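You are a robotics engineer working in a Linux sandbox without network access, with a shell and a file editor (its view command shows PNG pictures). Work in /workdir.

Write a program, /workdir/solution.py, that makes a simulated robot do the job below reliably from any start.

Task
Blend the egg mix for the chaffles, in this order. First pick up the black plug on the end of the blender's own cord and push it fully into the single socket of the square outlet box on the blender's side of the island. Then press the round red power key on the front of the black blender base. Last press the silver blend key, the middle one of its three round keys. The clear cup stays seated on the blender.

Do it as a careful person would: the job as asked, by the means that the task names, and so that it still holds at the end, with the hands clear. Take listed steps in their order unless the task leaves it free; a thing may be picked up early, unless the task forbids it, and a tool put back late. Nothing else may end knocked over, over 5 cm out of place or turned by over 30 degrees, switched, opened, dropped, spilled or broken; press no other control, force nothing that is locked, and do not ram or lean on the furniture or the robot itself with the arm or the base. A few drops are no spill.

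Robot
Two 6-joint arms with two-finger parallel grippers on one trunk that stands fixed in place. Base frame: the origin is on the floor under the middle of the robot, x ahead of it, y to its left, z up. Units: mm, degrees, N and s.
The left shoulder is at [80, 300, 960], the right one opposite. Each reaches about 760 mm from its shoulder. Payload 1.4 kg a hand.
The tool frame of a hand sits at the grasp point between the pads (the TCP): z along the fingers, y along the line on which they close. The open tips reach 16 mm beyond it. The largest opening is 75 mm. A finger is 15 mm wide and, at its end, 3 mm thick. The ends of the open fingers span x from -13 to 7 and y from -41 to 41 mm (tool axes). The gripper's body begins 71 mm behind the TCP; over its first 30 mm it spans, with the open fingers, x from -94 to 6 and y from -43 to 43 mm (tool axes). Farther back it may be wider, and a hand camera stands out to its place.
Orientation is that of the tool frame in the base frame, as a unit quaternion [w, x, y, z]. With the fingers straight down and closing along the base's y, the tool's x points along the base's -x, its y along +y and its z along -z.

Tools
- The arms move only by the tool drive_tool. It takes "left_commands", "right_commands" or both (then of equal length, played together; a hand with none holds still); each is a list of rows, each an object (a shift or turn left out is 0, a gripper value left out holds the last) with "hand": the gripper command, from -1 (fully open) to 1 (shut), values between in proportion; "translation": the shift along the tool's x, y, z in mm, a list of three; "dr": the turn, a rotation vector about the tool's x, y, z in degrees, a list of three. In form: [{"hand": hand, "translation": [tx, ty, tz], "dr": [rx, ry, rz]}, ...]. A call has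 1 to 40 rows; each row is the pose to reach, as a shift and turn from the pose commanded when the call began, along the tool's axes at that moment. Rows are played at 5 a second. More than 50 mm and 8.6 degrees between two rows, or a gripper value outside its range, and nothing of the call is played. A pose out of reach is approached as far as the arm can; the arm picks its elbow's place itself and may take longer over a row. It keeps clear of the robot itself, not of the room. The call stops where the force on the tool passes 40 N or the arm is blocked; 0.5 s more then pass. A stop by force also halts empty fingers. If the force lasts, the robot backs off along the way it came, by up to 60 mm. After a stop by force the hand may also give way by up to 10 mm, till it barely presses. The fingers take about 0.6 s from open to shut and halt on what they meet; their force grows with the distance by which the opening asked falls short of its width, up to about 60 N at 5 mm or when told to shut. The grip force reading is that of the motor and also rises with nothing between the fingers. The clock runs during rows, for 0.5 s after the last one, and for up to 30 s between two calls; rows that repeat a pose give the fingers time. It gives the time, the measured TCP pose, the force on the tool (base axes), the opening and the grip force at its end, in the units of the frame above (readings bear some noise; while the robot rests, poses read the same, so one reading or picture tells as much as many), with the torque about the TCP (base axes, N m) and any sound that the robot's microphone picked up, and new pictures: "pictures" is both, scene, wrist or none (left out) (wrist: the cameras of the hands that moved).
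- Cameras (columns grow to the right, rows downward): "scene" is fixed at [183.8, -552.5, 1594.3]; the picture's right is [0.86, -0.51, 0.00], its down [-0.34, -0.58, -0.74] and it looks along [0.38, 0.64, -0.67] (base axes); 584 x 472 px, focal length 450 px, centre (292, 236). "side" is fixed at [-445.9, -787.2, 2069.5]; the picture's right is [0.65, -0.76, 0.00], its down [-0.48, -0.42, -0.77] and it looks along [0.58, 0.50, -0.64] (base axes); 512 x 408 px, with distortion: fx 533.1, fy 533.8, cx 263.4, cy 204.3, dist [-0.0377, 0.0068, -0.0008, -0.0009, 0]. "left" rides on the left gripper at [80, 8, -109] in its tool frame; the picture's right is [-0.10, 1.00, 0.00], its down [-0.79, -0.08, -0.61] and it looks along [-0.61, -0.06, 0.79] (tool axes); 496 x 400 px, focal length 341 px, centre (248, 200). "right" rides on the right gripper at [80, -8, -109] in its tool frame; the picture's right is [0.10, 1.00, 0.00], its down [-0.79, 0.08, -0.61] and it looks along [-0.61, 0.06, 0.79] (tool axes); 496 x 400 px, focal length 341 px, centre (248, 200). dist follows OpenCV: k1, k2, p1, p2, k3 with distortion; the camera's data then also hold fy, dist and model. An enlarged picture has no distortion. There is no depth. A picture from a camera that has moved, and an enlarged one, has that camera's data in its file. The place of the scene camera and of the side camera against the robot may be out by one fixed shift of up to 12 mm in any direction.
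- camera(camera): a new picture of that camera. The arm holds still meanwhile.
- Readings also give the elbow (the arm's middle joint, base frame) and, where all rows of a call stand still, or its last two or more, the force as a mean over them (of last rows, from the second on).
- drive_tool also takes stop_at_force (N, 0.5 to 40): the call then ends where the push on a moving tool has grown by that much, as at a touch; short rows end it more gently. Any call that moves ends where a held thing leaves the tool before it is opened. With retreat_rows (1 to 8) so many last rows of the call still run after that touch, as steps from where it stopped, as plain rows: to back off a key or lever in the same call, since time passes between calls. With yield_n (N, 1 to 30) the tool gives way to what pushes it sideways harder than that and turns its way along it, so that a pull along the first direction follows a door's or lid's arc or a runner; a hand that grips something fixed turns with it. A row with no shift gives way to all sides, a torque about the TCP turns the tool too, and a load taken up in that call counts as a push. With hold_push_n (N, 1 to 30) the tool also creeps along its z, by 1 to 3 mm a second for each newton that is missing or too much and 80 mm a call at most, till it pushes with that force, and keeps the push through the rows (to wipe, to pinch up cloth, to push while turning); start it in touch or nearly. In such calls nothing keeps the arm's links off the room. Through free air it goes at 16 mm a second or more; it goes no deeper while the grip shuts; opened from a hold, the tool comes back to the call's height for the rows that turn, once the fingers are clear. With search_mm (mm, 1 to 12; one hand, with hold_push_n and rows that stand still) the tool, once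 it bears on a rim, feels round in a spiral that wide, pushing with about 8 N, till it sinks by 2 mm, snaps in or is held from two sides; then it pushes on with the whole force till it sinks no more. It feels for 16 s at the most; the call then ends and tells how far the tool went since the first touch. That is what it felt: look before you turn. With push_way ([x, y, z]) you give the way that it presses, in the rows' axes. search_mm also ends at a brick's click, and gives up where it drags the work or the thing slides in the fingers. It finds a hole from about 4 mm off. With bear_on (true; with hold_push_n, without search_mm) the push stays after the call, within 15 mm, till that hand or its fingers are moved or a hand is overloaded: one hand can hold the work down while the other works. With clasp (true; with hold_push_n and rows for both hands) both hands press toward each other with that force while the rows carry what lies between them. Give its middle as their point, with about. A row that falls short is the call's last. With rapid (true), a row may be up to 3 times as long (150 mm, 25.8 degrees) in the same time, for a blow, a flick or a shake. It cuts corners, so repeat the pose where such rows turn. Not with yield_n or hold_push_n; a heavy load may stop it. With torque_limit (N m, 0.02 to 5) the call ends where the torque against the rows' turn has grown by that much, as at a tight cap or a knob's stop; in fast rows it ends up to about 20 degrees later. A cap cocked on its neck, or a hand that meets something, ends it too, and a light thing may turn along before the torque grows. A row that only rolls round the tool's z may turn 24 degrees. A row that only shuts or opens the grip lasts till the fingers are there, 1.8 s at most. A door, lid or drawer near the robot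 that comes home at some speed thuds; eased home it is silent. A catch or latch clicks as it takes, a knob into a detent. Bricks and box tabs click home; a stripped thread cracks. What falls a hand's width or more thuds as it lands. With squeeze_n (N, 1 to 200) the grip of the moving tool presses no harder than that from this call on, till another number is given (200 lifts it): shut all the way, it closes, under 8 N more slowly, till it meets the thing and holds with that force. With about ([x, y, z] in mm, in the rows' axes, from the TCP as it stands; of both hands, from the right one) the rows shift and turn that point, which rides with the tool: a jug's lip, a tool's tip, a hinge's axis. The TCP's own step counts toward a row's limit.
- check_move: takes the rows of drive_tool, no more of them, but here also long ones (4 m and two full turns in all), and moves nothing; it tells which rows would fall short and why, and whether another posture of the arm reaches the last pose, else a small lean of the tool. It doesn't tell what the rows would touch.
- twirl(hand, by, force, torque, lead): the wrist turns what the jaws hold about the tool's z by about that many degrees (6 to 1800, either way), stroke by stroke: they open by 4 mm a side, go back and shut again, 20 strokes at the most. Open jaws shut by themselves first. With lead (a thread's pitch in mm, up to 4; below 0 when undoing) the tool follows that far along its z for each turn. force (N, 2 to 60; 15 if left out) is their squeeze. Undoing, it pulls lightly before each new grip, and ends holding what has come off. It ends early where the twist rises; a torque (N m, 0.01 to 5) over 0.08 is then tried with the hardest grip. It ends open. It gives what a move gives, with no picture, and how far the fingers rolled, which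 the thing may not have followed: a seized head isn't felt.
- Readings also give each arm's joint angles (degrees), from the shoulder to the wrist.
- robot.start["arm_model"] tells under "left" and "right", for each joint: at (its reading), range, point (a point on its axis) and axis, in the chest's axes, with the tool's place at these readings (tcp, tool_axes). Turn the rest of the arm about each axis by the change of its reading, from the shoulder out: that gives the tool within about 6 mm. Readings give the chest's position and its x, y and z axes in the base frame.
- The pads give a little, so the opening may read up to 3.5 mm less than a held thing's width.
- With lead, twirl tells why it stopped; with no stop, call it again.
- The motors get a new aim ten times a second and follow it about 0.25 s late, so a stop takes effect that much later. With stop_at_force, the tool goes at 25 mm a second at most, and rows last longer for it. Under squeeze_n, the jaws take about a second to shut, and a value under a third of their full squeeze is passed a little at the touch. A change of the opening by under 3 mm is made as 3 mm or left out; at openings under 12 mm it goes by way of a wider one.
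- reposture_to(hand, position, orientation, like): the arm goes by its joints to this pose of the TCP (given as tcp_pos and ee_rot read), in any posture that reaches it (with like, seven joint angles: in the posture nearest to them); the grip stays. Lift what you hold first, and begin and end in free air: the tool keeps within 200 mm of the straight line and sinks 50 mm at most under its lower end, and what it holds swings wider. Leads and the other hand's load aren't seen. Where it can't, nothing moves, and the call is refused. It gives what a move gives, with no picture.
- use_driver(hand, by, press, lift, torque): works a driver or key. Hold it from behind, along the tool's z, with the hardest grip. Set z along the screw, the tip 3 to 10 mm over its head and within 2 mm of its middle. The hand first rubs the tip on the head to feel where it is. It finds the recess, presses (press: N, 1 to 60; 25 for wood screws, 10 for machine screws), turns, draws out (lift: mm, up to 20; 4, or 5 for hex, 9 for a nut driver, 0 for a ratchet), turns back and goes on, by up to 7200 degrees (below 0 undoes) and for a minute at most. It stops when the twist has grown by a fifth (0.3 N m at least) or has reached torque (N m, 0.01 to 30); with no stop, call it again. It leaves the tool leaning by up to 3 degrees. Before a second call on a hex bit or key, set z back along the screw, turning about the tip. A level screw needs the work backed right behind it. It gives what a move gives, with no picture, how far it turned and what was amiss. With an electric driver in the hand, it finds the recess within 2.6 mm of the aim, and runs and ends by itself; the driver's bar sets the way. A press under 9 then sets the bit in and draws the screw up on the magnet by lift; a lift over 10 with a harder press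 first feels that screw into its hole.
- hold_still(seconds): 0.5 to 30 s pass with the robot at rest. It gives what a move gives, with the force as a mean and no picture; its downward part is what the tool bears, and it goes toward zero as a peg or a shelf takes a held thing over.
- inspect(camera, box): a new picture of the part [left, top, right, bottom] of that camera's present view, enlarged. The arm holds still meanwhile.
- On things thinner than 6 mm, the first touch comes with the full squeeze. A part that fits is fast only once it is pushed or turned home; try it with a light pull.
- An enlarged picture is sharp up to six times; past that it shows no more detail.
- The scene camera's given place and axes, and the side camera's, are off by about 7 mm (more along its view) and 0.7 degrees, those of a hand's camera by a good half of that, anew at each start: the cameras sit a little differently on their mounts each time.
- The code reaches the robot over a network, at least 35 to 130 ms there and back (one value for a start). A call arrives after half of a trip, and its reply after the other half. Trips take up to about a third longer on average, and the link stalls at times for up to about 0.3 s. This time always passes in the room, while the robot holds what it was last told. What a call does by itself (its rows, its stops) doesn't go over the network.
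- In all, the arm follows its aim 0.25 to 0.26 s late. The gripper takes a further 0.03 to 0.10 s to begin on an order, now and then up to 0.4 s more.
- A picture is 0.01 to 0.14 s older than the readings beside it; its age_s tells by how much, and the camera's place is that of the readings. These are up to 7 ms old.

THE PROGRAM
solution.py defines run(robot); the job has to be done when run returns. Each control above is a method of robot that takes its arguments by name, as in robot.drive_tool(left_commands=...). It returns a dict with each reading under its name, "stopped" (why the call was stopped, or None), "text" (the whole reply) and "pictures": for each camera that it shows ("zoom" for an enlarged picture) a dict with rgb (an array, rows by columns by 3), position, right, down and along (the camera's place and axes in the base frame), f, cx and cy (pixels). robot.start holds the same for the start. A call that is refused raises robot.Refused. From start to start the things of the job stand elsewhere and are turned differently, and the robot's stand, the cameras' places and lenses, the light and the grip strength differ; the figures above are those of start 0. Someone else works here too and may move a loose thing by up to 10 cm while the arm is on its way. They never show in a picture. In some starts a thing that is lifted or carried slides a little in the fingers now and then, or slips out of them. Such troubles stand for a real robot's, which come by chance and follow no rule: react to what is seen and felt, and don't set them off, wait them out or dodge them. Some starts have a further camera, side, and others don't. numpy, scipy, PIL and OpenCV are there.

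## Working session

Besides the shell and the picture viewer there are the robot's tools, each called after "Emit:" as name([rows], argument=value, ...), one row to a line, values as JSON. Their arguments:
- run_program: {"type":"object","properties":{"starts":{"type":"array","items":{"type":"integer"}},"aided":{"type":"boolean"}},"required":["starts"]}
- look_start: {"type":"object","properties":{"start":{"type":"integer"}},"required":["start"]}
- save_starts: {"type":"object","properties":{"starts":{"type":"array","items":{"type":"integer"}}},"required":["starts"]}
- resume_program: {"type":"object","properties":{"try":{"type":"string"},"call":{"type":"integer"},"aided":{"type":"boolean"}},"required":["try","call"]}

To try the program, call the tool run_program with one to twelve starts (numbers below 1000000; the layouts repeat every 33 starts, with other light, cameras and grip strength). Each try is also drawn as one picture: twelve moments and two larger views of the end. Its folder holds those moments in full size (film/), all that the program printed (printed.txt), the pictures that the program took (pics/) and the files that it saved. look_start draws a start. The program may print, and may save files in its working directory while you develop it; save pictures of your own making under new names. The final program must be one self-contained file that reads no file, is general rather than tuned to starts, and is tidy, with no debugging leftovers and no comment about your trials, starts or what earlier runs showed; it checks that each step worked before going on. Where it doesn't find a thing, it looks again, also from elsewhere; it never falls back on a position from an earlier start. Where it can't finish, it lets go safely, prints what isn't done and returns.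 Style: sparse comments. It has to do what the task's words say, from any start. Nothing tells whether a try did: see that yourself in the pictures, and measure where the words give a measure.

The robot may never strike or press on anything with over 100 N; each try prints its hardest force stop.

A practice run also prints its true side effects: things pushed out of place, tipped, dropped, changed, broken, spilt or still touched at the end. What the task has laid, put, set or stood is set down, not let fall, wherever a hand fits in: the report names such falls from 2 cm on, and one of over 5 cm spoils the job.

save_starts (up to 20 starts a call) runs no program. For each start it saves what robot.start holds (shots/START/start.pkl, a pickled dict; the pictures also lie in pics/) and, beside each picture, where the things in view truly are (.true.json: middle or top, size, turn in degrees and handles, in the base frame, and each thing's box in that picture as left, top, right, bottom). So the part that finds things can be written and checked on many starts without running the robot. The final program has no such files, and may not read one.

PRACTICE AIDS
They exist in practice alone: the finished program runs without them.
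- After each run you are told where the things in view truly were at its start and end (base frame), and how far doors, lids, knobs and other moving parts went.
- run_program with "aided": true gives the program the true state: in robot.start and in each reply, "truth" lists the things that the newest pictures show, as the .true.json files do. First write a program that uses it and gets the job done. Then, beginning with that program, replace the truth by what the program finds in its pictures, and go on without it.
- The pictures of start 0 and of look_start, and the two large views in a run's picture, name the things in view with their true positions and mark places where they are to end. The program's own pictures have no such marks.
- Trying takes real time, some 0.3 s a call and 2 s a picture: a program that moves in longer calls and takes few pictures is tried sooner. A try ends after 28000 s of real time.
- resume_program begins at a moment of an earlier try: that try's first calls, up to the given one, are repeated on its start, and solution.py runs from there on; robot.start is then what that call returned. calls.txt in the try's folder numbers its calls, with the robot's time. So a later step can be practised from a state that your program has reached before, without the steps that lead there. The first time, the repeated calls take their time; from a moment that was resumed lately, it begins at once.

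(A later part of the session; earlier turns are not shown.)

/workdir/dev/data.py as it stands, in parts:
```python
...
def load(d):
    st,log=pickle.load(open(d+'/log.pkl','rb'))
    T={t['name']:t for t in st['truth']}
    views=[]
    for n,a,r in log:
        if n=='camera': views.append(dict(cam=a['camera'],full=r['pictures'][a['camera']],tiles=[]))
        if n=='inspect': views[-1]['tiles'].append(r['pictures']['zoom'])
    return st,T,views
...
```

```bash
cd /workdir; cat src/d_arm.py src/ee_plan.py
```

```text
# -------------------------------------------------------------------- arms

JOINTS = [0, 1, 3, 4, 5, 6]
STIFFNESS = np.array([80, 80, 80, 10, 10, 10.0])     # N m per radian
JOINT_MARGINS = [[0, 0], [0, 0], [14, 0], [4, -4], [4, -4], [0, 0]]
OPEN, SHUT = -1.0, 1.0


class Failed(Exception):
    """The job cannot go on."""


class Missed(Failed):
    """The plug is not where or as it should be; another go may help."""


def between(A, B, step, turn):
    d = offset(A, B)
    count = max(1, int(np.ceil(max(norm(d[:3]) / step, norm(d[3:]) / turn))))
    return [nudged(A, d[:3] * i / count, d[3:] * i / count) for i in range(1, count + 1)]


def opening(width):
    return 1 - width / 37.5


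class Arm:
    """One arm and its camera. pose is the reading, corrected by what the camera has seen."""

    def __init__(self, robot, side):
        self.robot, self.side = robot, side
        model, chest = robot.start['arm_model'][side], np.array(robot.start['chest position'])
        self.rest, self.range, self.points, self.axes = (
            np.array(model[k], float)[JOINTS] for k in ('at', 'range', 'point', 'axis'))
        self.points, self.axes = self.points + chest, unit(self.axes)
        self.home = pose(model['tcp'] + chest, Rotation.from_matrix(np.transpose(model['tool_axes'])).as_matrix())
        self.error = np.zeros(6)    # the shift and turn from the reading to the true pose
        self.held = None            # the plug's pose in this hand
        self.heard = ''
        self.read(robot.start)
        self.aim = self.reading
        picture = robot.start['pictures'][side]
        self.size = np.array(picture['rgb'].shape[1::-1])
        self.f = picture['f']
        self.mount = self.given_mount = inv(self.reading) @ frame_of(picture)
        self.calibrated = self.calibrate(View(picture))

    def corrected(self, T, sign=1):
        return nudged(T, sign * self.error[:3], sign * self.error[3:])

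    @property
    def pose(self):
        return self.corrected(self.reading)

    @pose.setter
    def pose(self, T):
        self.error = offset(self.reading, T)

    @property
    def command(self):
        return self.corrected(self.aim)

    def read(self, reply):
        w, *xyz = reply[self.side + '_ee_rot']
        self.reading = pose(reply[self.side + '_tcp_pos'], Rotation.from_quat([*xyz, w]).as_matrix())
        self.joints = np.array(reply[self.side + '_joint angles'])[JOINTS]
        self.width = reply[self.side + '_grip_width']
        self.heard += reply.get('heard') or ''

    def calibrate(self, view):
        """Find how the camera sits on its mount from the fingers that it shows."""
        fingers, view.hiders = finger_shape(self.width), []
        score, hand = locate(view, fingers, around(view, self.pose, (-12, -6, 0, 6, 12)), 12, (4, 0.1), 3)
        if score > 0.7:
            self.mount = inv(hand) @ view.frame
        dbg('calib', self.side, score, offset(self.pose, hand))  #DBG
        return score > 0.7

    def correct(self, seen, true, sigma):
        """Correct the reading so that a thing seen at one pose comes to lie at its true one."""
        J = np.eye(6)
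        J[:3, 3:] = np.radians(np.cross(np.eye(3), seen[:3, 3] - self.pose[:3, 3])).T
        usual = np.array([3, 3, 6, 3, 3, 3.0])
        A = np.vstack([J / np.array(sigma)[:, None], np.diag(1 / usual)])
        d = np.linalg.lstsq(A, np.r_[offset(seen, true) / sigma, np.zeros(6)], rcond=None)[0]
        change = nudged(self.pose, d[:3], d[3:]) @ inv(self.pose)
        self.pose = change @ self.pose
        return change

    def forward(self, joints):
        """The tool's pose and its Jacobian (mm and degrees per degree)."""
        turns = rot((joints - self.rest)[..., None] * self.axes)
        steps = pose(self.points - (turns @ self.points[..., None])[..., 0], turns)
        links = np.stack(list(itertools.accumulate(np.moveaxis(steps, -3, 0), np.matmul)), -3)
        T = self.corrected(links[..., -1, :, :] @ self.home)
        points, axes = ((links[..., :3, :3] @ v[..., None])[..., 0] for v in (self.points, self.axes))
        levers = T[..., None, :3, 3] - points - links[..., :3, 3]
        return T, np.concatenate([np.radians(np.cross(axes, levers)), axes], -1).swapaxes(-1, -2)

    def solve(self, goals):
        """Joint angles for one pose or many, and by how many degrees they keep off their limits."""
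        (foot, shoulder, elbow, wrist, knuckle, hand), (swivel, pitch, _, _, yaw, roll) = self.points, self.axes
        centre = hand + roll * ((knuckle - hand) @ roll)      # where the last two axes cross
        upper, lower = elbow - shoulder, wrist - elbow
        moved = self.corrected(goals, -1) @ inv(self.home)
        first = angle_about(swivel, centre - foot, apply(moved, centre) - foot)
        moved = placed(about(swivel, -first), foot, foot) @ moved
        R = moved[..., :3, :3]
        pitched = angle_about(pitch, roll, R @ roll)
        span = apply(moved, centre) - about(pitch, pitched) @ (centre - wrist) - shoulder
        bend = ((span ** 2).sum(-1) - upper @ upper - lower @ lower) / (2 * norm(upper) * norm(lower))
        third = arccos(bend) - angle_about(pitch, upper, lower)
        second = angle_about(pitch, upper + about(pitch, third) @ lower, span)
        fifth = (arccos(R @ roll @ pitch) - arccos(roll @ pitch)) * np.sign(np.cross(pitch, roll) @ yaw)
        sixth = angle_about(roll, pitch @ R, pitch)
        wanted = self.rest + np.stack([first, second, third, pitched - second - third, fifth, sixth], -1)
        joints, (low, high) = np.clip(wanted, *self.range.T), (self.range + JOINT_MARGINS).T
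        reached = (joints == wanted).all(-1) & (bend < 1)
        return joints, np.where(reached, np.minimum(joints - low, high - joints).min(-1), -100)

    def spare(self, *goals):
        """By how many degrees the joints keep off their limits at all these poses."""
        return np.min([self.solve(T)[1] for T in goals], 0)

    def sight(self, grasp):
        """1 where the camera sees the plug from its side at this pose in the plug's frame, 0 where from an end."""
        return norm(unit(apply(grasp, self.mount[:3, 3]) - PLUG.middle)[..., :2], axis=-1)

    def frames(self, T, point):
        """Whether a point is in the camera's picture with the hand at T."""
        seen = apply(inv(T @ self.mount), point)
        return (abs(seen[..., :2]) * self.f < 0.45 * self.size * seen[..., 2:]).all(-1)

    def raised(self, T, height):
        """A pose in reach over T, as near to a height as can be; the hand may turn a little for it."""
        rise, pitch, yaw = combinations(np.linspace(0, max(0, height - T[2, 3]), 9), (0, 8, 16, 24), (0, -15, 15, -30, 30))
        pitched = nudged(T, turn=np.outer(pitch, unit(np.cross(T[:3, 2], Z))))
        poses = nudged(pitched, np.outer(rise, Z), np.outer(yaw, Z))
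        return poses[np.argmax(rise - 1.5 * pitch - 1.5 * abs(yaw) - 1e3 * (self.solve(poses)[1] < 4))]

    def path(self, A, B, step, turn):
        """Poses from A to B: straight where the arm can follow, else nearer to the way that its joints take."""
        line = np.array(between(A, B, step, turn))
        start, *arc = self.forward(np.linspace(*self.solve(np.array([A, B]))[0], len(line) + 1))[0]
        if max(gap(start, A)[0], gap(arc[-1], B)[0]) > 25:
            return list(line)
        arc, ways = np.array(arc), [line] if gap(A, B)[1] < 45 else []
        ways += [pose((line + part * (arc - line))[:, :3, 3], arc[:, :3, :3]) for part in (0, 0.3, 0.6, 1)]
        way = next((way for way in ways if self.solve(way)[1].min() > -3), ways[0])
        return [*way[:-1], B]

    def play(self, poses, grip=None, **options):
        """Drive through commanded poses."""
        poses = [self.corrected(T, -1) for T in poses]
        while poses:
            poses = [T for A, B in zip([self.aim] + poses, poses) for T in between(A, B, 48, 8.3)]
            aims, poses = poses[:40], poses[40:]
            rows = [dict(translation=T[:3, 3].tolist(), dr=turn_of(T).tolist()) for T in inv(self.aim) @ aims]
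            if grip is not None:
                rows[0]['hand'] = grip
            reply = self.robot.drive_tool(**{self.side + '_commands': rows}, **options)
            self.read(reply)
            self.aim = aims[-1]
            if gap(self.reading, aims[-1])[0] > 22 and not reply['stopped']: dbg('SHORT', self.side, offset(self.reading, aims[-1]), self.joints, desc(aims[-1]), self.solve(self.corrected(np.array(aims)))[1].round(), {k: v for k, v in reply.items() if not k.startswith(('left', 'right', 'chest', 'text', 'truth', 'pict', 'clock')) and v})  #DBG
            if reply['stopped']: dbg('STOP', self.side, reply['stopped'])  #DBG
            # After a stop, or short of a pose out of reach, the next rows count from where the arm has got to.
            if reply['stopped'] or (gap(self.reading, self.aim)[0] > 20 and self.spare(self.command) < -50):
                self.aim = self.reading
            if reply['stopped']:
                break

    def move(self, *goals, step=35, turn=7, **options):
        """Go by the poses, making up for the way the hand now lags behind its command."""
        lag = offset(self.pose, self.command)
        poses = [T for A, B in zip((self.pose, *goals), goals) for T in self.path(A, B, step, turn)]
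        self.play([nudged(T, lag[:3], lag[3:]) for T in poses + poses[-1:]], **options)

    def settle(self, goal, within=2.0, **options):
        for _ in range(3):
            self.move(goal, **options)
            if gap(self.pose, goal)[0] < within:
                break

    def grip(self, command):
        self.play([self.command] * 3, command)

    def pushing(self, T, force, at):
        """The pose to command so that the soft arm stands at T while the point `at` pushes with force."""
        joints = self.solve(T)[0]
        here, J = self.forward(joints)
        torque = (np.degrees(J[:3]).T @ force + J[3:].T @ np.cross(at - T[:3, 3], force)) / 1000
        return self.forward(joints + np.degrees(torque / STIFFNESS))[0] @ inv(here) @ T

    def hiders(self, margin=1.0):
        return [(finger_shape(self.width, margin), self.pose), (PALM, self.pose)]

    def view(self, picture):
        self.reading = frame_of(picture) @ inv(self.given_mount)
        return View(picture, self.pose @ self.mount, self.hiders())

    def look(self, box=None):
        if box is None:
            return self.view(self.robot.camera(camera=self.side)['pictures'][self.side])
        return self.view(self.robot.inspect(camera=self.side, box=[int(round(n)) for n in box])['pictures']['zoom'])

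    def zoom(self, at, size):
        """An enlarged picture about a place, size mm high."""
        x, y, z = apply(inv(self.pose @ self.mount), at)
        z = max(z, 30)
        half = np.clip(size * self.f / z / self.size[1], 1 / 6, 1) * self.size / 2
        middle = np.clip(np.array([x, y]) * self.f / z + self.size / 2, half, self.size - half)
        return self.look(np.r_[middle - half, middle + half])

    def lookouts(self, at, azimuth, dip, distance):
        """Poses in reach that show a place clear of the fingers, the nearest to the wish first."""
        changes = itertools.product((0, -10, 10, -20, 20), (0, -5, -10, -15), (0, 30, 60, 100, 150))
        for turn, flatter, farther in sorted(changes, key=lambda c: abs(c[0]) / 7 - c[1] / 5 + c[2] / 40):
            eye = at - rot(Z * (azimuth + turn)) @ rot(Y * (dip + flatter)) @ X * (distance + farther)
            R = pointing(azimuth + turn, 66 - dip - flatter)
            T = pose(eye - R @ self.mount[:3, 3], R)
            if self.solve(T)[1] > 3:
                yield T
# ---------------------------------------------------------------- planning

BEST_SLANT, SLANTS = 58, (44, 72)     # between fingers and pins, for a hold from which the plug can be seated
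PIN_SPAN = 24
STAND_OFF = pose([35, 0, -62])        # back along the camera's line of sight


def slant(held):
    return np.degrees(np.arctan2(-held[..., 0, 2], -held[..., 2, 2]))


def twist(spin):
    """How far the cord is twisted, in degrees, for a spin as Planner.spun gives it."""
    return 2 * np.degrees(np.arctan2(spin[..., 2], spin[..., 3]))


def room_between(a, A, b, B):
    """The clearance of shape a at pose A from shape b at pose B."""
    return min(b.distance(apply(inv(B) @ A, a.skin)).min(), a.distance(apply(inv(A) @ B, b.skin)).min())


def girth(grasp):
    """How wide the plug is between the fingers of a hand at this pose in its frame."""
    along = apply(grasp, PAD)[..., 2]
    return np.select([along < 0, along > 34, abs(grasp[..., 0, 1]) < 0.7], [PIN_SPAN, 9, 20], 30)[()]


def gape(grasp):
    """How far the fingers are opened on their way to a grasp."""
    return max(32, girth(grasp) + 18)


def swings(held):
    """Poses that a held plug may have swung to: about the pads, or any way if it hangs by its cord."""
    loose = girth(inv(held)) < 15
    swing, sway, spin = combinations(range(-32, 33, 8), *([range(-20, 21, 10), (-20, 0, 20)] if loose else [[0], [0]]))
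    way = held[:3, 2]
    turns = rot(np.outer(swing, Y) + np.outer(sway, unit(np.cross(Y, way)))) @ rot(np.outer(spin, way))
    return placed(turns, PAD, PAD) @ held


def first_look(plug, hand):
    """Where a hand stops on its way to a resting plug."""
    facing = placed(hand[..., :3, :3], PAD, apply(plug, WAIST))
    beyond = ((facing - hand)[..., :3, 3] * hand[..., :3, 2]).sum(-1, keepdims=True)
    return backed(facing, 75 + np.maximum(0, beyond), 20)


def pin_grasps():
    """Poses of a hand, in the plug's frame, with a finger on the outside of each pin."""
    grasps = []
    for half, pitch in itertools.product((0, 180), (0, 25, 50, 75)):
        R = rot(Z * half) @ rot(X * pitch) @ rot(Z * 90)
        fingers = finger_shape(PIN_SPAN).skin @ R.T - R @ PAD
        grasps.append(placed(R, PAD, -Z * (5 + fingers[abs(fingers[:, 1]) < 12, 2].max())))
    return grasps


class Planner:
    """Chooses poses for both hands among the things on the worktop."""

    def __init__(self, left, right):
        self.left, self.right = left, right
        self.socket = self.blender = None
        self.cord = np.zeros((0, 3))            # points of the cord in the frame of the resting plug
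        self.spin = np.array([0, 0, 0, 1.0])

    def spun(self, plugs, spin):
        """The plug's quaternion, from where its cord is untwisted, after the shortest turn from spin.

        The sign keeps count of the way round that the cord is wound.
        """
        untwisted = self.blender[:3, :3] @ rot(Z * 90)
        q = Rotation.from_matrix(untwisted.T @ plugs[..., :3, :3]).as_quat()
        return q * np.sign((q * spin).sum(-1, keepdims=True))

    def clearance(self, T, width=75):
        """The room between a hand at T and the worktop, the blender and the outlet box."""
        points = apply(T, hand_shape(width).skin)
        rooms = [shape.distance(apply(inv(place), points)).min()
                 for shape, place in ((BLENDER, self.blender), (OUTLET, self.socket)) if place is not None]
        return min(rooms + [points[:, 2].min() - WORKTOP])

    @property
    def seat(self):
        """The plug in the socket with its cord bent toward the blender; any other way it gets under the plug."""
        return self.socket if apply(inv(self.socket), self.blender[:3, 3])[0] > 0 else self.socket @ HALF_TURN

    def seatable(self, held, spin):
        """Whether the left hand can seat the plug when it holds it so, without winding the cord up."""
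        along = apply(inv(held), PAD)[..., 2]
        fits = (SLANTS[0] < slant(held)) & (slant(held) < SLANTS[1]) & (abs(held[..., 1, 2]) < 0.3)
        fits &= (12 < along) & (along < 28) & (abs(twist(self.spun(self.seat, spin))) < 180)
        return fits & (self.left.solve(nudged(self.seat, Z * 25) @ inv(held))[1] > 3)

    def steepest_slant(self):
        """The slant for a hold across the plug's width: the steeper it is, the better the camera sees the socket."""
        slants = np.arange(BEST_SLANT - 7, BEST_SLANT + 1)
        spare = self.left.spare(nudged(self.seat, Z * 35) @ placed(pointing(90, slants - 2), PAD, WAIST))
        return min(slants[spare > 6], default=BEST_SLANT)

    def grasp_options(self, plug, near):
        """Poses of the left hand round a resting plug's body, its neck or the cord next to that.

        Gives the poses, what each is worth so far, and the plug's pose in the hand once the fingers are shut.
        """
        azimuth, tilt, roll = combinations(range(-90, 61, 4), range(30, 71, 4), range(-105, 106, 15))
        R = pointing(azimuth, tilt, roll)
        change = 0 * roll if near is None else norm(turn_of(R @ near[:3, :3].T), axis=1)
        closing = R[:, :, 1] @ plug[:3, :3]
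        sides = np.vstack([X, Y, -X, -Y])
        spots = [(WAIST, sides[np.argmax(closing @ sides.T, 1)], 36, 0), (NECK, unit(closing * [1, 1, 0]), 12, -7)]
        if len(self.cord) > 3:
            spots.append((self.cord[1], unit(closing - np.outer(closing @ (way := unit(self.cord[2] - self.cord[0])), way)), 9, -12))
        options = []
        for spot, faces, most, bonus in spots:
            skew = np.degrees(np.arccos(np.minimum((faces * closing).sum(1), 1)))
            good = (skew < most) & (change < 25)
            hands = placed(R[good], PAD, np.maximum(apply(plug, spot), [-np.inf, -np.inf, WORKTOP + 12]))
            squared = plug[:3, :3] @ rot(unit(np.cross(faces, closing)) * skew[:, None])[good]
            worth = bonus - 0.4 * skew - 2 * np.maximum(0, skew - 17) - 0.15 * np.minimum(abs(roll), 30) - 0.5 * change
            options.append((hands, worth[good], inv(hands) @ placed(squared, spot, apply(plug, spot))))
        return map(np.concatenate, zip(*options))

    def grasp(self, plug, near=None):
        """The left hand's best pose, in the frame of a resting plug, to grip it."""
        hands, worth, held = self.grasp_options(plug, near)
        spare = self.left.spare(hands, first_look(plug, hands))
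        sight = self.left.sight(inv(plug) @ hands)
        worth += 0.5 * np.minimum(spare, 20) + 40 * np.minimum(0, sight - 0.7)
        worth -= 30 * ~self.left.frames(backed(hands, 38), plug[:3, 3]) + 20 * ((sight < 0.6) & (girth(inv(held)) < 15))
        # A hold that is not fit for the socket costs one hand-over, or two if the cord is much twisted.
        hand_overs = 0.03 * abs(slant(held) - 30) + 0.3 * np.clip(twist(self.spin) - heading(hands[:, :3, 2]) - 55, 0, 20)
        worth += np.where(self.seatable(held, self.spin), 30 - 0.4 * abs(slant(held) - BEST_SLANT), -hand_overs)
        best, chosen = -np.inf, None
        for i in np.argsort(-worth):
            if spare[i] < 2 or worth[i] < best:
                continue
            grasp = inv(plug) @ hands[i]
            total = worth[i] - np.interp(self.room_from_cord(grasp), (-4, 12, 20), (36, 4, 0))
            if total > best:
                room = min(self.clearance(hands[i], gape(grasp)), self.clearance(first_look(plug, hands[i])))
                if room > 1.5 and total - max(0, 8 - room) > best:
                    best, chosen = total - max(0, 8 - room), grasp
                    info = (*desc(hands[i]), apply(grasp, PAD)[2], gap(inv(grasp), held[i])[1], slant(held[i]), girth(chosen), spare[i], room, self.room_from_cord(grasp), sight[i], best)  #DBG
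        if chosen is None:
            raise Missed('the plug cannot be gripped where it lies')
        dbg('  grasp az %d tilt %d roll %d at %d skew %d slant %d girth %d spare %d room %d free %d sight %.1f worth %d' % info, 'twist %d' % twist(self.spin))  #DBG
        return chosen

    def room_from_cord(self, grasp):
        """How near the open hand comes to the cord on its way in, and to the plug's body if it goes for the cord."""
        points = self.cord if girth(grasp) > 15 else np.vstack([self.cord, PLUG.corners[PLUG.corners[:, 2] < 30]])
        points = apply(inv(grasp), points) + np.outer(range(0, 61, 15), Z)[:, None]
        return hand_shape(gape(grasp)).distance(points.reshape(-1, 3)).min(initial=np.inf)

    def meeting_poses(self):
        """Poses of the right hand for a hand-over beside the blender, and what each is worth."""
        azimuth, tilt, roll = combinations(range(10, 101, 10), range(60, 111, 10), range(-105, 106, 15))
        places = apply(self.blender, [(-175, -60, 190), (-200, -50, 140), (-205, -105, 160), (-250, -100, 150)])
        rights = placed(pointing(azimuth, tilt, roll), PAD, places[:, None]).reshape(-1, 4, 4)
        spare = self.right.spare(rights, rights @ STAND_OFF)
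        worth = 0.6 * np.minimum(spare, 25) - np.repeat([0, 0, 2, 8], len(roll))
        rights, worth = rights[spare > 6], worth[spare > 6]
        room = np.array([min(self.clearance(T, 48), self.clearance(T @ STAND_OFF) + 10) for T in rights])
        return rights[room > 42], (worth + 0.2 * np.minimum(room, 70))[room > 42]

    def meeting(self, rights, worth, pins, grasp):
        """The best pose of the plug for both hands to hold it at once, as (worth, pose)."""
        room = room_between(hand_shape(48), pins, hand_shape(girth(grasp) + 22), grasp)
        plugs = rights @ inv(pins)
        lefts = plugs @ grasp
        easy = (worth > -np.inf) & (lefts[:, 0, 2] > 0) & (lefts[:, 2, 2] < 0.4)
        if room > 1 and easy.any():
            plugs, lefts = plugs[easy], lefts[easy]
            spare = self.left.spare(lefts, lefts @ STAND_OFF, backed(lefts, 70))
            apart = np.degrees(np.arccos(np.clip(pins[:3, 2] @ grasp[:3, 2], -1, 1)))
            total = worth[easy] + 0.6 * np.minimum(spare, 25) + min(room, 10) + 0.2 * min(0, apart - 110)
            # The cord should leave away from the right hand, and bend down or toward the blender.
            bend = plugs[:, :3, 0] @ unit(self.blender[:3, 0] - Z)
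            total += 10 * plugs[:, :3, 2] @ unit(Y + Z) + 20 * np.minimum(0, bend - 0.45)
            for i in np.argsort(-total):
                if spare[i] > 6 and self.clearance(lefts[i], 48) > 38:
                    return total[i], plugs[i]
        return -np.inf, None

    def taking(self, rights, worth, pins, spin):
        """How the left hand can take the plug from the right one: (worth, the plug's pose, the grasp).

        The last of the three holds is only a step toward the first.
        """
        spins = self.spun(rights @ inv(pins), spin)
        plans = []
        for azimuth, twists, bonus in ((0, (-200, 40), 0), (90, (-250, -60), -14), (-90, (-60, 80), -45)):
            grasp = placed(pointing(azimuth, self.steepest_slant() if azimuth > 0 else BEST_SLANT), PAD, WAIST)
            allowed = (spins @ spin > 0.45) & (twists[0] < twist(spins)) & (twist(spins) < twists[1])
            total, plug = self.meeting(rights, np.where(allowed, worth, -np.inf), pins, grasp)
            if plug is not None and (azimuth < 0 or self.seatable(inv(grasp), self.spun(plug, spin))):
                plans.append((total + bonus, plug, grasp))
        return max(plans, key=lambda p: p[0], default=None)

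    def giving(self, held):
        """Ways for the left hand to give the plug to the right one, best first: (the plug's pose, the grasp)."""
        rights, worth = self.meeting_poses()
        plans = []
        for pins in pin_grasps():
            excess = np.maximum(0, abs(twist(self.spun(rights @ inv(pins), self.spin))) - 200)
            total, plug = self.meeting(rights, worth - 0.5 * excess, pins, inv(held))
            back = self.taking(rights, worth, pins, self.spun(plug, self.spin)) if plug is not None else None
            if back is not None:
                total += back[0] - 0.04 * gap(plug, back[1])[1] + 60 * pins[2, 2] + 60 * min(self.right.sight(pins), 0.7)
                plans.append((total, plug, pins))
        return [plan[1:] for plan in sorted(plans, key=lambda p: -p[0])]

    def laying(self, arm):
        """The pose in which a hand lays the plug on the worktop beside the blender."""
        R = pointing(*combinations(range(-75, 91, 15), range(30, 71, 10), range(-90, 91, 30)))
        turns = R @ arm.held[:3, :3]
        heights = turns[:, 2] @ PLUG.middle - (turns[:, 2] @ PLUG.corners.T).min(1)
        hands = placed(R, apply(arm.held, PLUG.middle), apply(self.blender, [-160, -10, 1]) + np.outer(heights, Z))
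        spare = arm.spare(hands, backed(hands, 60, 15))
        for i in np.argsort(heights + 0.1 * norm(offset(arm.pose, hands)[:, 3:], axis=1)):
            for up in (0, 5, 10):
                if spare[i] > 2 and self.clearance(nudged(hands[i], Z * up), 56) > 2:
                    return nudged(hands[i], Z * up)
        return arm.pose
```

```bash
cd /workdir; cat dev/one.sh dev/sm.sh; dev/one.sh 039; ls runs | tail -15; cut -c1-200 runs/039_start150/dbg.txt | head -60
```

```text
#!/bin/bash
# one.sh RUN : one line a start
for d in /workdir/runs/$1_start*; do echo -n "${d##*_start}: "; grep -E 'MISSED|FAILED|pushed|press|STOP|SHORT|  give|  take|entered|display|grasp|both lost' $d/dbg.txt | awk '/grasp/{g=$0; next} g!=""{split(g,a," "); printf "G(%s@%s) ", a[15],a[9]; g=""} /MISSED|FAILED/{printf "[%s] ",$0;next} /pushed/{printf "P%s:%s:%s ",$2,$3,$4;next} /press/{printf "k%s",$3; after=1; next} /STOP/{printf "%s ",(/blocked/?"s":"F40"); next} /SHORT/{if ($2=="right") printf "SHORTR ";next} /give/{printf "give ";next} /take/{printf "take ";next} /entered/{printf "e ";next} /both lost/{printf "lost ";next} /display/{last=($2<30?"D":($3>0.65?"R":"RUN")); if (after) printf "%s ",last; after=0}' | sed -E 's/(D )+/D /g; s/(R )+/R /g'; cat $d/printed.txt 2>/dev/null | head -2 | tr '\n' ' '; echo; done
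#!/bin/bash
# sm.sh run start [from] [count]
grep -E "miss|MISSED|FAILED|give|take|shut|held|grasp|STOP|SHORT|pushed|entered|press" /workdir/runs/$1_start$2/dbg.txt | cut -c1-150 | sed 's/az roll skew slant girth spare room free worth//; s/   */ /g' | awk '{ if ($1=="miss") printf "%s", $2$3" "$4" "$5; else print "\n"$0 }' | grep -v '^$' | tail -n +${3:-1} | head -${4:-40}
102: G(30@19) F40 [MISSED the plug slipped out of the fingers] G(30@19) e e P29:snap:0.07 k9R k9RUN 
104: G(20@18) e P29:snap:-0.44 k9R k9RUN 
114: G(9@59) [MISSED the plug cannot be handed over] G(9@59) [MISSED the plug gives way before the fingers] G(9@58) give [MISSED the plug is held out of reach] give take [MISSED the plug is held out of reach] take e s P29:0.23: s P33:nan: s P37:nan: s P40:snap:nan k9R k9RUN 
116: G(9@59) [MISSED the plug gives way before the fingers] G(9@59) give take e s P29:snap:-0.38 k9R k9RUN 
126: G(30@19) F40 [MISSED the plug slipped out of the fingers] G(30@18) give take give take [MISSED the plug gives way before the fingers] take e P29:snap:-0.03 k9R k9RUN 
127: G(20@19) give take [MISSED the plug cannot be lined up with the socket] [MISSED the plug cannot be lined up with the socket] give take give take e s P29:snap:-0.59 k9R k9RUN 
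129: G(30@19) e P29:snap:-0.72 k9R k9RUN 
145: G(20@18) give take give take [MISSED the plug gives way before the fingers] take e s P29:snap:0.16 k9R k9RUN 
147: G(9@59) give take e s P29:snap:-0.3 k9R k9R k9RUN 
149: G(9@59) give take e F40 P29:snap:-0.22 k9D k9R k9R k9RUN 
150: G(20@18) F40 [MISSED the plug slipped out of the fingers] [FAILED the plug was not found] Not done: the plug was not found 
81: G(9@59) give take e P29:snap:-0.64 k9R k9RUN 
036_start114
037_start114
038_start114
039_start102
039_start104
039_start114
039_start116
039_start126
039_start127
039_start129
039_start145
039_start147
039_start149
039_start150
039_start81
calib left 0.93 [-3.5  0.6  0.3  0.1  0.1 -0. ]
calib right 0.96 [-0.2  2.5 -1.3  0.   0.1 -0. ]
socket 0.98 0.98 [621.5 275.8 948. ] [ -1.1   1.8 -45.1]
panel 0.94 [ 676.4 -147.4  998.1] [  1.7   1.3 -41.6]
8s  survey S [ 3.3 -1.5] -45.1 K [-0.5 -2.5] -41.6
12s #0 guess 0.84 0.76 1.17 x-11 at [545.5 -23.9 926.1] yaw 138 tilt 94 | true [540. -25. 929.] 129.0 95
12s #1 guess 0.84 0.84 1.17 x-11 at [540.  -30.5 932.2] yaw 119 tilt 93 | true [540. -25. 929.] 129.0 95
12s  guess 0.58 0.60 0.60 x-7 at [537.7  45.2 921.9] yaw 102 tilt 71 | true [540. -25. 929.] 129.0 95
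12s  guess 0.58 0.01 0.60 x-7 at [536.6  60.2 925.6] yaw 111 tilt 81 | true [540. -25. 929.] 129.0 95
12s  guess 0.55 0.58 0.82 x-9 at [551.4 110.  960.9] yaw 89 tilt 65 | true [540. -25. 929.] 129.0 95
12s  guess 0.55 0.45 0.82 x-9 at [560.2 107.4 979.6] yaw 89 tilt 65 | true [540. -25. 929.] 129.0 95
  grasp az -6 tilt 38 roll 0 at 18 skew 9 slant -56 girth 20 spare 20 room 2 free 21 sight 0.4 worth -19 twist 138
28s #2 see left 0.84 0.81 off [ 0.2  7.6  5.1 -3.5 -2.2  0.6] at [545.8 -16.5 930.7] yaw -48 tilt 96 | true [540. -25. 929.] 129.0 95 ERR [5.8 8.5 1.7] RAW [ 2.7  8.1 -4.3] [-7. 37. -1.]
  grasp az -6 tilt 38 roll 0 at 18 skew 11 slant -58 girth 20 spare 20 room 5 free 22 sight 0.5 worth -16 twist 143
   miss [15.2 10.6 90. ]
31s #3 see left 0.83 0.81 off [-4.7 -2.6  0.2 -5.4  9.1 -6.1] at [541.1 -17.6 932.3] yaw -107 tilt 87 | true [540. -25. 929.] 129.0 95 ERR [1.1 7.4 3.3] RAW [-0.2  7.3 -0.7] [-6. 36. -1.]
  grasp az -6 tilt 38 roll 0 at 18 skew 13 slant -48 girth 20 spare 19 room 8 free 19 sight 0.3 worth -21 twist 142
   miss [ 2.8 -0.9 33.6]
33s #4 see left 0.67 0.67 off [ 7.5 -1.1 -1.   1.4 -1.9 -0.3] at [548.6 -18.6 930. ] yaw -100 tilt 88 | true [540. -25. 929.] 129.0 95 ERR [8.6 6.4 1. ] RAW [ 8.   6.3 -2.1] [-7. 36. -1.]
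   miss [-6.9  0.6 16. ]
36s #5 see left 0.73 0.69 off [-6.5  0.   1.2 -1.4  1.  -0.4] at [542.1 -18.5 931.4] yaw -104 tilt 88 | true [540. -25. 929.] 129.0 95 ERR [2.1 6.5 2.4] RAW [1.8 6.5 0.1] [-7. 36. -1.]
   miss [ 6.8  0.4 -5. ]
40s #6 see left 0.69 0.64 off [ 1.8 -1.5 -0.2  6.2  1.   5.9] at [543.9 -21.5 931.4] yaw -114 tilt 87 | true [540. -25. 929.] 129.0 95 ERR [3.9 3.5 2.4] RAW [ 3.8  3.5 -0.3] [-6. 35.  0.]
40s #7 see left 0.72 0.68 off [ 5.8 -1.8 -0.8  7.7 -0.7  7.3] at [547.9 -22.2 930.3] yaw -103 tilt 88 | true [540. -25. 929.] 129.0 95 ERR [7.9 2.8 1.3] RAW [ 7.7  2.8 -1.5] [-6. 35.  0.]
   miss [-6.7 -5.2 -0.7]
44s #8 see left 0.82 0.76 off [ 0.3  1.6  0.1  0.3 -9.8  0.6] at [544.2 -20.1 929. ] yaw -42 tilt 96 | true [540. -25. 929.] 129.0 95 ERR [4.2 4.9 0. ] RAW [ 3.8  4.9 -2.5] [-7. 36. -1.]
   miss [4.4 2.4 4. ]
46s  shut 18.8  | true [542. -29. 929.] -167.0 94
STOP left stopped in row 3 (left hand): the held thing left the tool; the commanded pose is now the measured one
MISSED the plug slipped out of the fingers
58s  guess 0.68 0.27 0.79 x-8 at [512.6 -92.  929.6] yaw -81 tilt 63 | true [603. 101. 514.] -121.0 67
58s  guess 0.68 0.69 0.79 x-8 at [ 528.8 -100.6  934.4] yaw -84 tilt 60 | true [603. 101. 514.] -121.0 67
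58s  guess 0.62 0.00 0.69 x2 at [562.4 182.6 980.8] yaw -177 tilt 66 | true [597. 103. 515.] -123.0 66
58s  guess 0.62 0.64 0.69 x2 at [564.7 171.7 982.2] yaw -177 tilt 66 | true [597. 103. 515.] -123.0 66
58s  guess 0.58 -0.16 0.42 x0 at [ 512.8 -101.   948.3] yaw -177 tilt 62 | true [590.  79. 517.] -118.0 66
58s  guess 0.58 0.49 0.42 x0 at [ 517.1 -101.   941.2] yaw 179 tilt 58 | true [590.  79. 517.] -118.0 66
71s  guess 0.60 0.42 0.86 x-12 at [591.9 146.4 975.9] yaw -171 tilt 71 | true [591.  81. 517.] -120.0 66
71s  guess 0.60 0.69 0.86 x-12 at [579.  142.9 993.9] yaw -166 tilt 70 | true [591.  81. 517.] -120.0 66
71s  guess 0.59 0.34 0.75 x-12 at [557.  -35.1 940.4] yaw 35 tilt 32 | true [591.  81. 517.] -120.0 66
71s  guess 0.59 0.62 0.75 x-12 at [556.4 -21.5 957.1] yaw 38 tilt 28 | true [591.  81. 517.] -120.0 66
71s  guess 0.58 0.59 0.67 x-7 at [548.3  60.9 926.9] yaw 108 tilt 76 | true [591.  81. 517.] -120.0 66
71s  guess 0.58 0.19 0.67 x-7 at [544.   53.8 929. ] yaw 113 tilt 69 | true [591.  81. 517.] -120.0 66
84s  guess 0.62 0.56 0.75 x8 at [557.5 122.  948.3] yaw -170 tilt 62 | true [591.  81. 517.] -120.0 66
84s  guess 0.62 0.25 0.75 x8 at [545.4 117.1 964.7] yaw -168 tilt 56 | true [591.  81. 517.] -120.0 66
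84s  guess 0.60 0.41 0.72 x1 at [579.1 -24.6 935.3] yaw -133 tilt 84 | true [591.  81. 517.] -120.0 66
84s  guess 0.60 0.59 0.72 x1 at [574.4 -14.3 940.7] yaw -135 tilt 84 | true [591.  81. 517.] -120.0 66
84s  guess 0.59 0.56 0.82 x-12 at [717.1  71.9 966. ] yaw -141 tilt 45 | true [591.  81. 517.] -120.0 66
84s  guess 0.59 0.34 0.82 x-12 at [706.6  66.3 959.4] yaw -143 tilt 48 | true [591.  81. 517.] -120.0 66
99s  guess 0.59 0.29 0.76 x-1 at [605.8  65.7 952.6] yaw -69 tilt 65 | true [591.  81. 517.] -120.0 66
99s  guess 0.59 0.59 0.76 x-1 at [592.8  67.7 958.1] yaw -69 tilt 65 | true [591.  81. 517.] -120.0 66
99s  guess 0.58 0.60 0.89 x-4 at [629.1 310.4 952.4] yaw -160 tilt 103 | true [591.  81. 517.] -120.0 66
99s  guess 0.58 0.61 0.89 x-4 at [622.2 291.2 949.6] yaw -156 tilt 100 | true [591.  81. 517.] -120.0 66
99s  guess 0.56 0.47 0.84 x12 at [603.5 224.5 975.8] yaw 177 tilt 60 | true [591.  81. 517.] -120.0 66
99s  guess 0.56 0.54 0.84 x12 at [621.9 213.7 964.3] yaw 179 tilt 62 | true [591.  81. 517.] -120.0 66
112s  guess 0.68 0.68 0.64 x9 at [507.1   1.5 946.5] yaw -170 tilt 58 | true [591.  81. 517.] -120.0 66
112s  guess 0.68 0.04 0.64 x9 at [511.6 -13.  943. ] yaw -168 tilt 53 | true [591.  81. 517.] -120.0 66
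112s  guess 0.64 0.70 0.69 x9 at [506.5   2.1 947.3] yaw -169 tilt 58 | true [591.  81. 517.] -120.0 66
112s  guess 0.64 0.07 0.69 x9 at [503.3 -20.2 949.5] yaw -169 tilt 55 | true [591.  81. 517.] -120.0 66
112s  guess 0.59 -0.26 0.36 x-12 at [504.6 -79.2 941.7] yaw -108 tilt 70 | true [591.  81. 517.] -120.0 66
112s  guess 0.59 0.62 0.36 x-12 at [503.6 -90.3 941.6] yaw -110 tilt 70 | true [591.  81. 517.] -120.0 66
```

```bash
cd /workdir; ls runs/039_start150 runs/039_start150/film | head -60; cat runs/039_start150/calls.txt | cut -c1-220 | sed -n 25,50p; grep -h "held thing left" runs/0*/dbg.txt -l | wc -l; grep -l "held thing left" runs/0*/dbg.txt | tr '\n' ' '
```

```text
runs/039_start150:
calls.txt
dbg.txt
film
film.png
kept.pkl
pics
printed.txt
shots.png
solution.py

runs/039_start150/film:
00_0s.png
01_11s.png
02_22s.png
03_35s.png
04_47s.png
05_58s.png
06_76s.png
07_88s.png
08_104s.png
09_119s.png
10_132s.png
11_143s.png
25 32.8 s drive_tool
26 32.8 s inspect
27 34.5 s drive_tool
28 35.5 s drive_tool
29 36.5 s drive_tool
30 36.5 s inspect
31 38.0 s drive_tool
32 39.1 s drive_tool
33 40.1 s drive_tool
34 40.1 s inspect
35 40.8 s inspect
36 42.5 s drive_tool
37 43.5 s drive_tool
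38 44.4 s drive_tool
39 44.5 s inspect
40 46.5 s drive_tool
41 48.3 s drive_tool
42 50.0 s drive_tool
43 51.4 s drive_tool
44 53.1 s drive_tool
45 54.1 s drive_tool
46 55.9 s drive_tool
47 58.1 s drive_tool
48 58.2 s inspect
49 60.0 s inspect
50 61.8 s inspect
6
runs/022_start13/dbg.txt runs/025_start28/dbg.txt runs/031_start93/dbg.txt runs/039_start102/dbg.txt runs/039_start126/dbg.txt runs/039_start150/dbg.txt 
```

View /workdir/runs/039_start150/film.png

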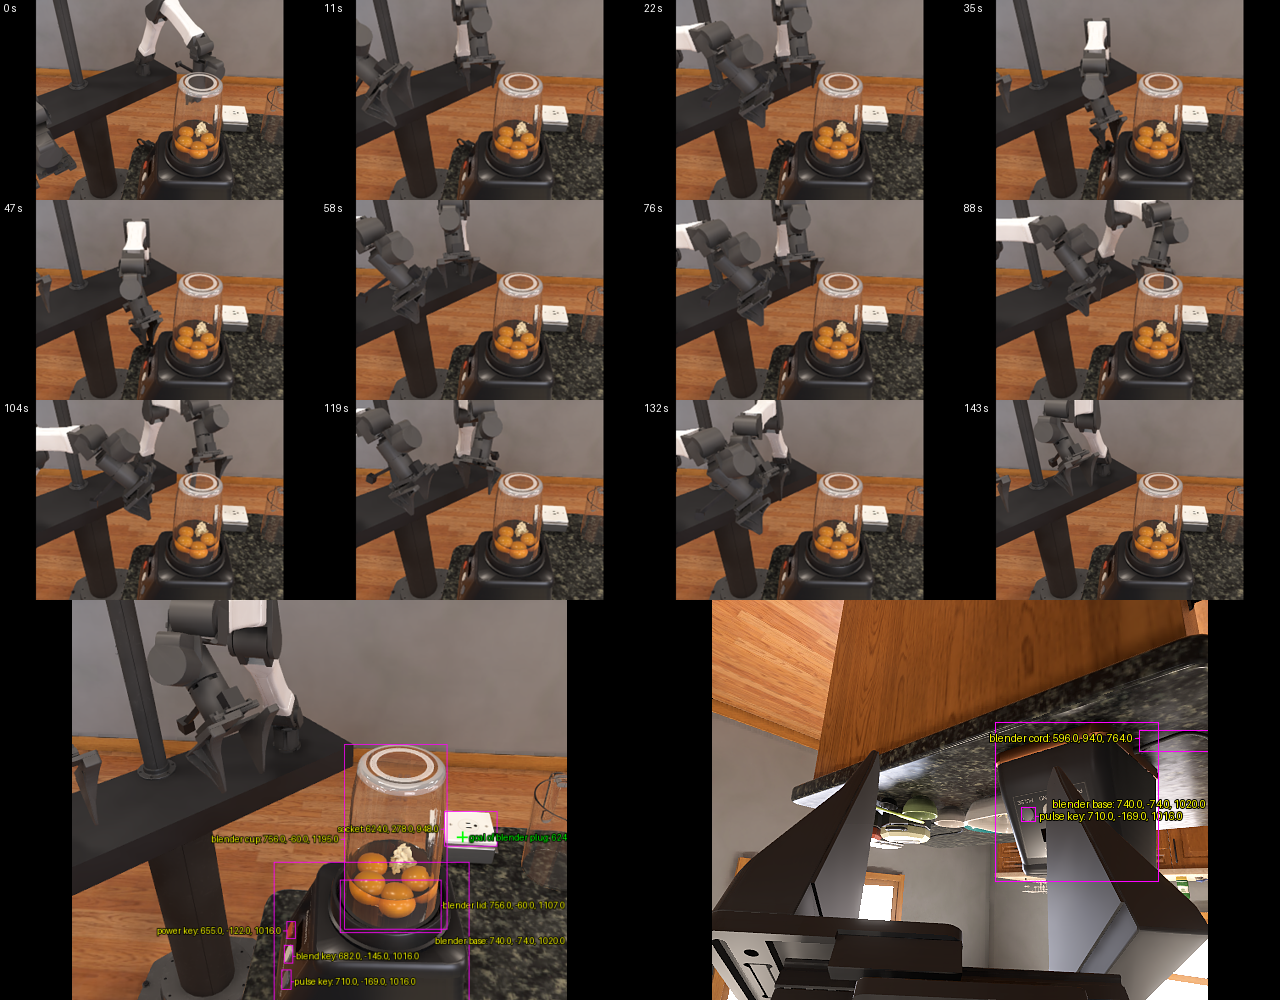

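```bash
cd /workdir; for f in $(grep -l "held thing left" runs/0*/dbg.txt); do echo == $f; grep -B3 -A3 "held thing left" $f | cut -c1-190; done; cat runs/039_start150/printed.txt; python - <<'E'
import pickle
k=pickle.load(open('/workdir/runs/039_start150/kept.pkl','rb'))
print(type(k), len(k))
E
```

```text
== runs/022_start13/dbg.txt
361s #94 see left 0.47 0.30 off [-33.3  -9.1   5.7  26.    8.2  -5.7] at [615.  329.7 974.4] yaw 107 tilt 28 | true [657. 315. 983.] -45.0 7
365s #95 see right 0.45 0.30 off [ -2.7  -1.1   2.1 -19.4   3.2 -11.2] at [675.4 344.  970.8] yaw 146 tilt 75 | true [657. 315. 983.] -45.0 7
MISSED the plug went out of sight
STOP left stopped in row 5 (left hand): the held thing left the tool; the commanded pose is now the measured one
STOP left stopped in row 27 (left hand): the force on the tool passed its limit at 40 N (the readings are from after the stop); the commanded pose is now the measured one
STOP left stopped in row 21 (left hand): the arm was blocked; the commanded pose is now the measured one
STOP left stopped in row 20 (left hand): the force on the tool passed its limit at 40 N (the readings are from after the stop); the commanded pose is now the measured one
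== runs/025_start28/dbg.txt
  take L [-42.  57. -99.] R [ 55.  85. -60.] cord [0.2 1.  0.2] hook [ 0.5 -0.2  0.8] [-173.  -55.  127.] 30
82s #14 see right 0.89 0.73 off [-0.4 -6.5 -2.   0.3  8.8  0.4] at [ 609.    43.2 1042.2] yaw -21 tilt 81 | true [ 613.   42. 1031.] 160.0 84
   held [ -0.3  -2.  -10.1] 152.73 [-1.   0.2 -0. ] twist -108.01
STOP left stopped in row 7 (right hand): the held thing left the tool; the commanded pose is now the measured one
84s #15 see left 0.49 0.49 off [-0.1  5.2 -0.2  0.5 -5.5  4.2] at [ 601.8   68.8 1038.8] yaw -3 tilt 89 | true [575. -11. 926.] -133.0 91
MISSED the plug went out of sight
  take L [ -46.   50. -106.] R [ 55.  85. -60.] cord [0.2 1.  0.2] hook [ 0.6 -0.2  0.7] [-169.  -60.  125.] 30
== runs/031_start93/dbg.txt
37s #5 see left 0.86 0.86 off [ 1.3 -0.2 -0.4 -0.8  0.3 -6.3] at [484.8  32.4 947.6] yaw -87 tilt 5 | true [481.  32. 947.] 96.0 5 ERR [3.8 0.4 0.6] RAW [3.8 0.4 0.9] [ 7. 54.  1.]
   miss [-1.3 -0.7  1.7]
39s  shut 29.3  | true [482.  31. 948.] 96.0 5
STOP left stopped in row 6 (left hand): the held thing left the tool; the commanded pose is now the measured one
MISSED the plug slipped out of the fingers
51s #6 guess 0.81 0.81 1.39 x-10 at [493.7  26.6 948. ] yaw 107 tilt 12 | true [490.  27. 947.] 105.0 11
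51s #7 guess 0.81 0.87 1.39 x-10 at [490.4  41.1 948. ] yaw 108 tilt 11 | true [490.  27. 947.] 105.0 11
== runs/039_start102/dbg.txt
37s #7 see left 0.84 0.80 off [ 2.   1.3  0.4  1.8 -3.3  0.6] at [583.7  40.5 950.9] yaw -66 tilt 6 | true [586.  47. 947.] 116.0 5 ERR [-2.3 -6.5  3.9] RAW [-1.8 -6.6 12.3] [24. 62. -4.]
   miss [-2.2  0.4 -0.6]
39s  shut 29.4  | true [586.  47. 947.] 116.0 5
STOP left stopped in row 6 (left hand): the held thing left the tool; the commanded pose is now the measured one
MISSED the plug slipped out of the fingers
51s #8 guess 0.74 0.81 1.25 x-10 at [579.4  31.1 953.7] yaw 120 tilt 7 | true [587.  46. 947.] 122.0 5
51s #9 guess 0.74 0.78 1.25 x-10 at [590.5  55.8 946.4] yaw 122 tilt 5 | true [587.  46. 947.] 122.0 5
== runs/039_start126/dbg.txt
31s #5 see left 0.88 0.88 off [ 0.4 -0.2 -0.1  0.   0.1 -1.3] at [484.   32.1 947.4] yaw -92 tilt 4 | true [481.  32. 947.] 96.0 5 ERR [3.  0.1 0.4] RAW [3.  0.2 2. ] [ 6. 58.  1.]
   miss [ 1.  -0.1 -0.1]
33s  shut 29.1  | true [481.  31. 947.] 96.0 5
STOP left stopped in row 6 (left hand): the held thing left the tool; the commanded pose is now the measured one
MISSED the plug slipped out of the fingers
44s #6 guess 0.82 0.82 1.41 x-10 at [495.1  25.7 951.4] yaw 107 tilt 11 | true [495.  25. 947.] 106.0 12
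44s #7 guess 0.82 0.89 1.41 x-10 at [496.6  40.  946.8] yaw 109 tilt 12 | true [495.  25. 947.] 106.0 12
== runs/039_start150/dbg.txt
44s #8 see left 0.82 0.76 off [ 0.3  1.6  0.1  0.3 -9.8  0.6] at [544.2 -20.1 929. ] yaw -42 tilt 96 | true [540. -25. 929.] 129.0 95 ERR [4.2 4.9 0. ] RAW [ 3.8  4.9 -2.5] [-7. 36. -1.]
   miss [4.4 2.4 4. ]
46s  shut 18.8  | true [542. -29. 929.] -167.0 94
STOP left stopped in row 3 (left hand): the held thing left the tool; the commanded pose is now the measured one
MISSED the plug slipped out of the fingers
58s  guess 0.68 0.27 0.79 x-8 at [512.6 -92.  929.6] yaw -81 tilt 63 | true [603. 101. 514.] -121.0 67
58s  guess 0.68 0.69 0.79 x-8 at [ 528.8 -100.6  934.4] yaw -84 tilt 60 | true [603. 101. 514.] -121.0 67
Not done: the plug was not found
<class 'list'> 9
```

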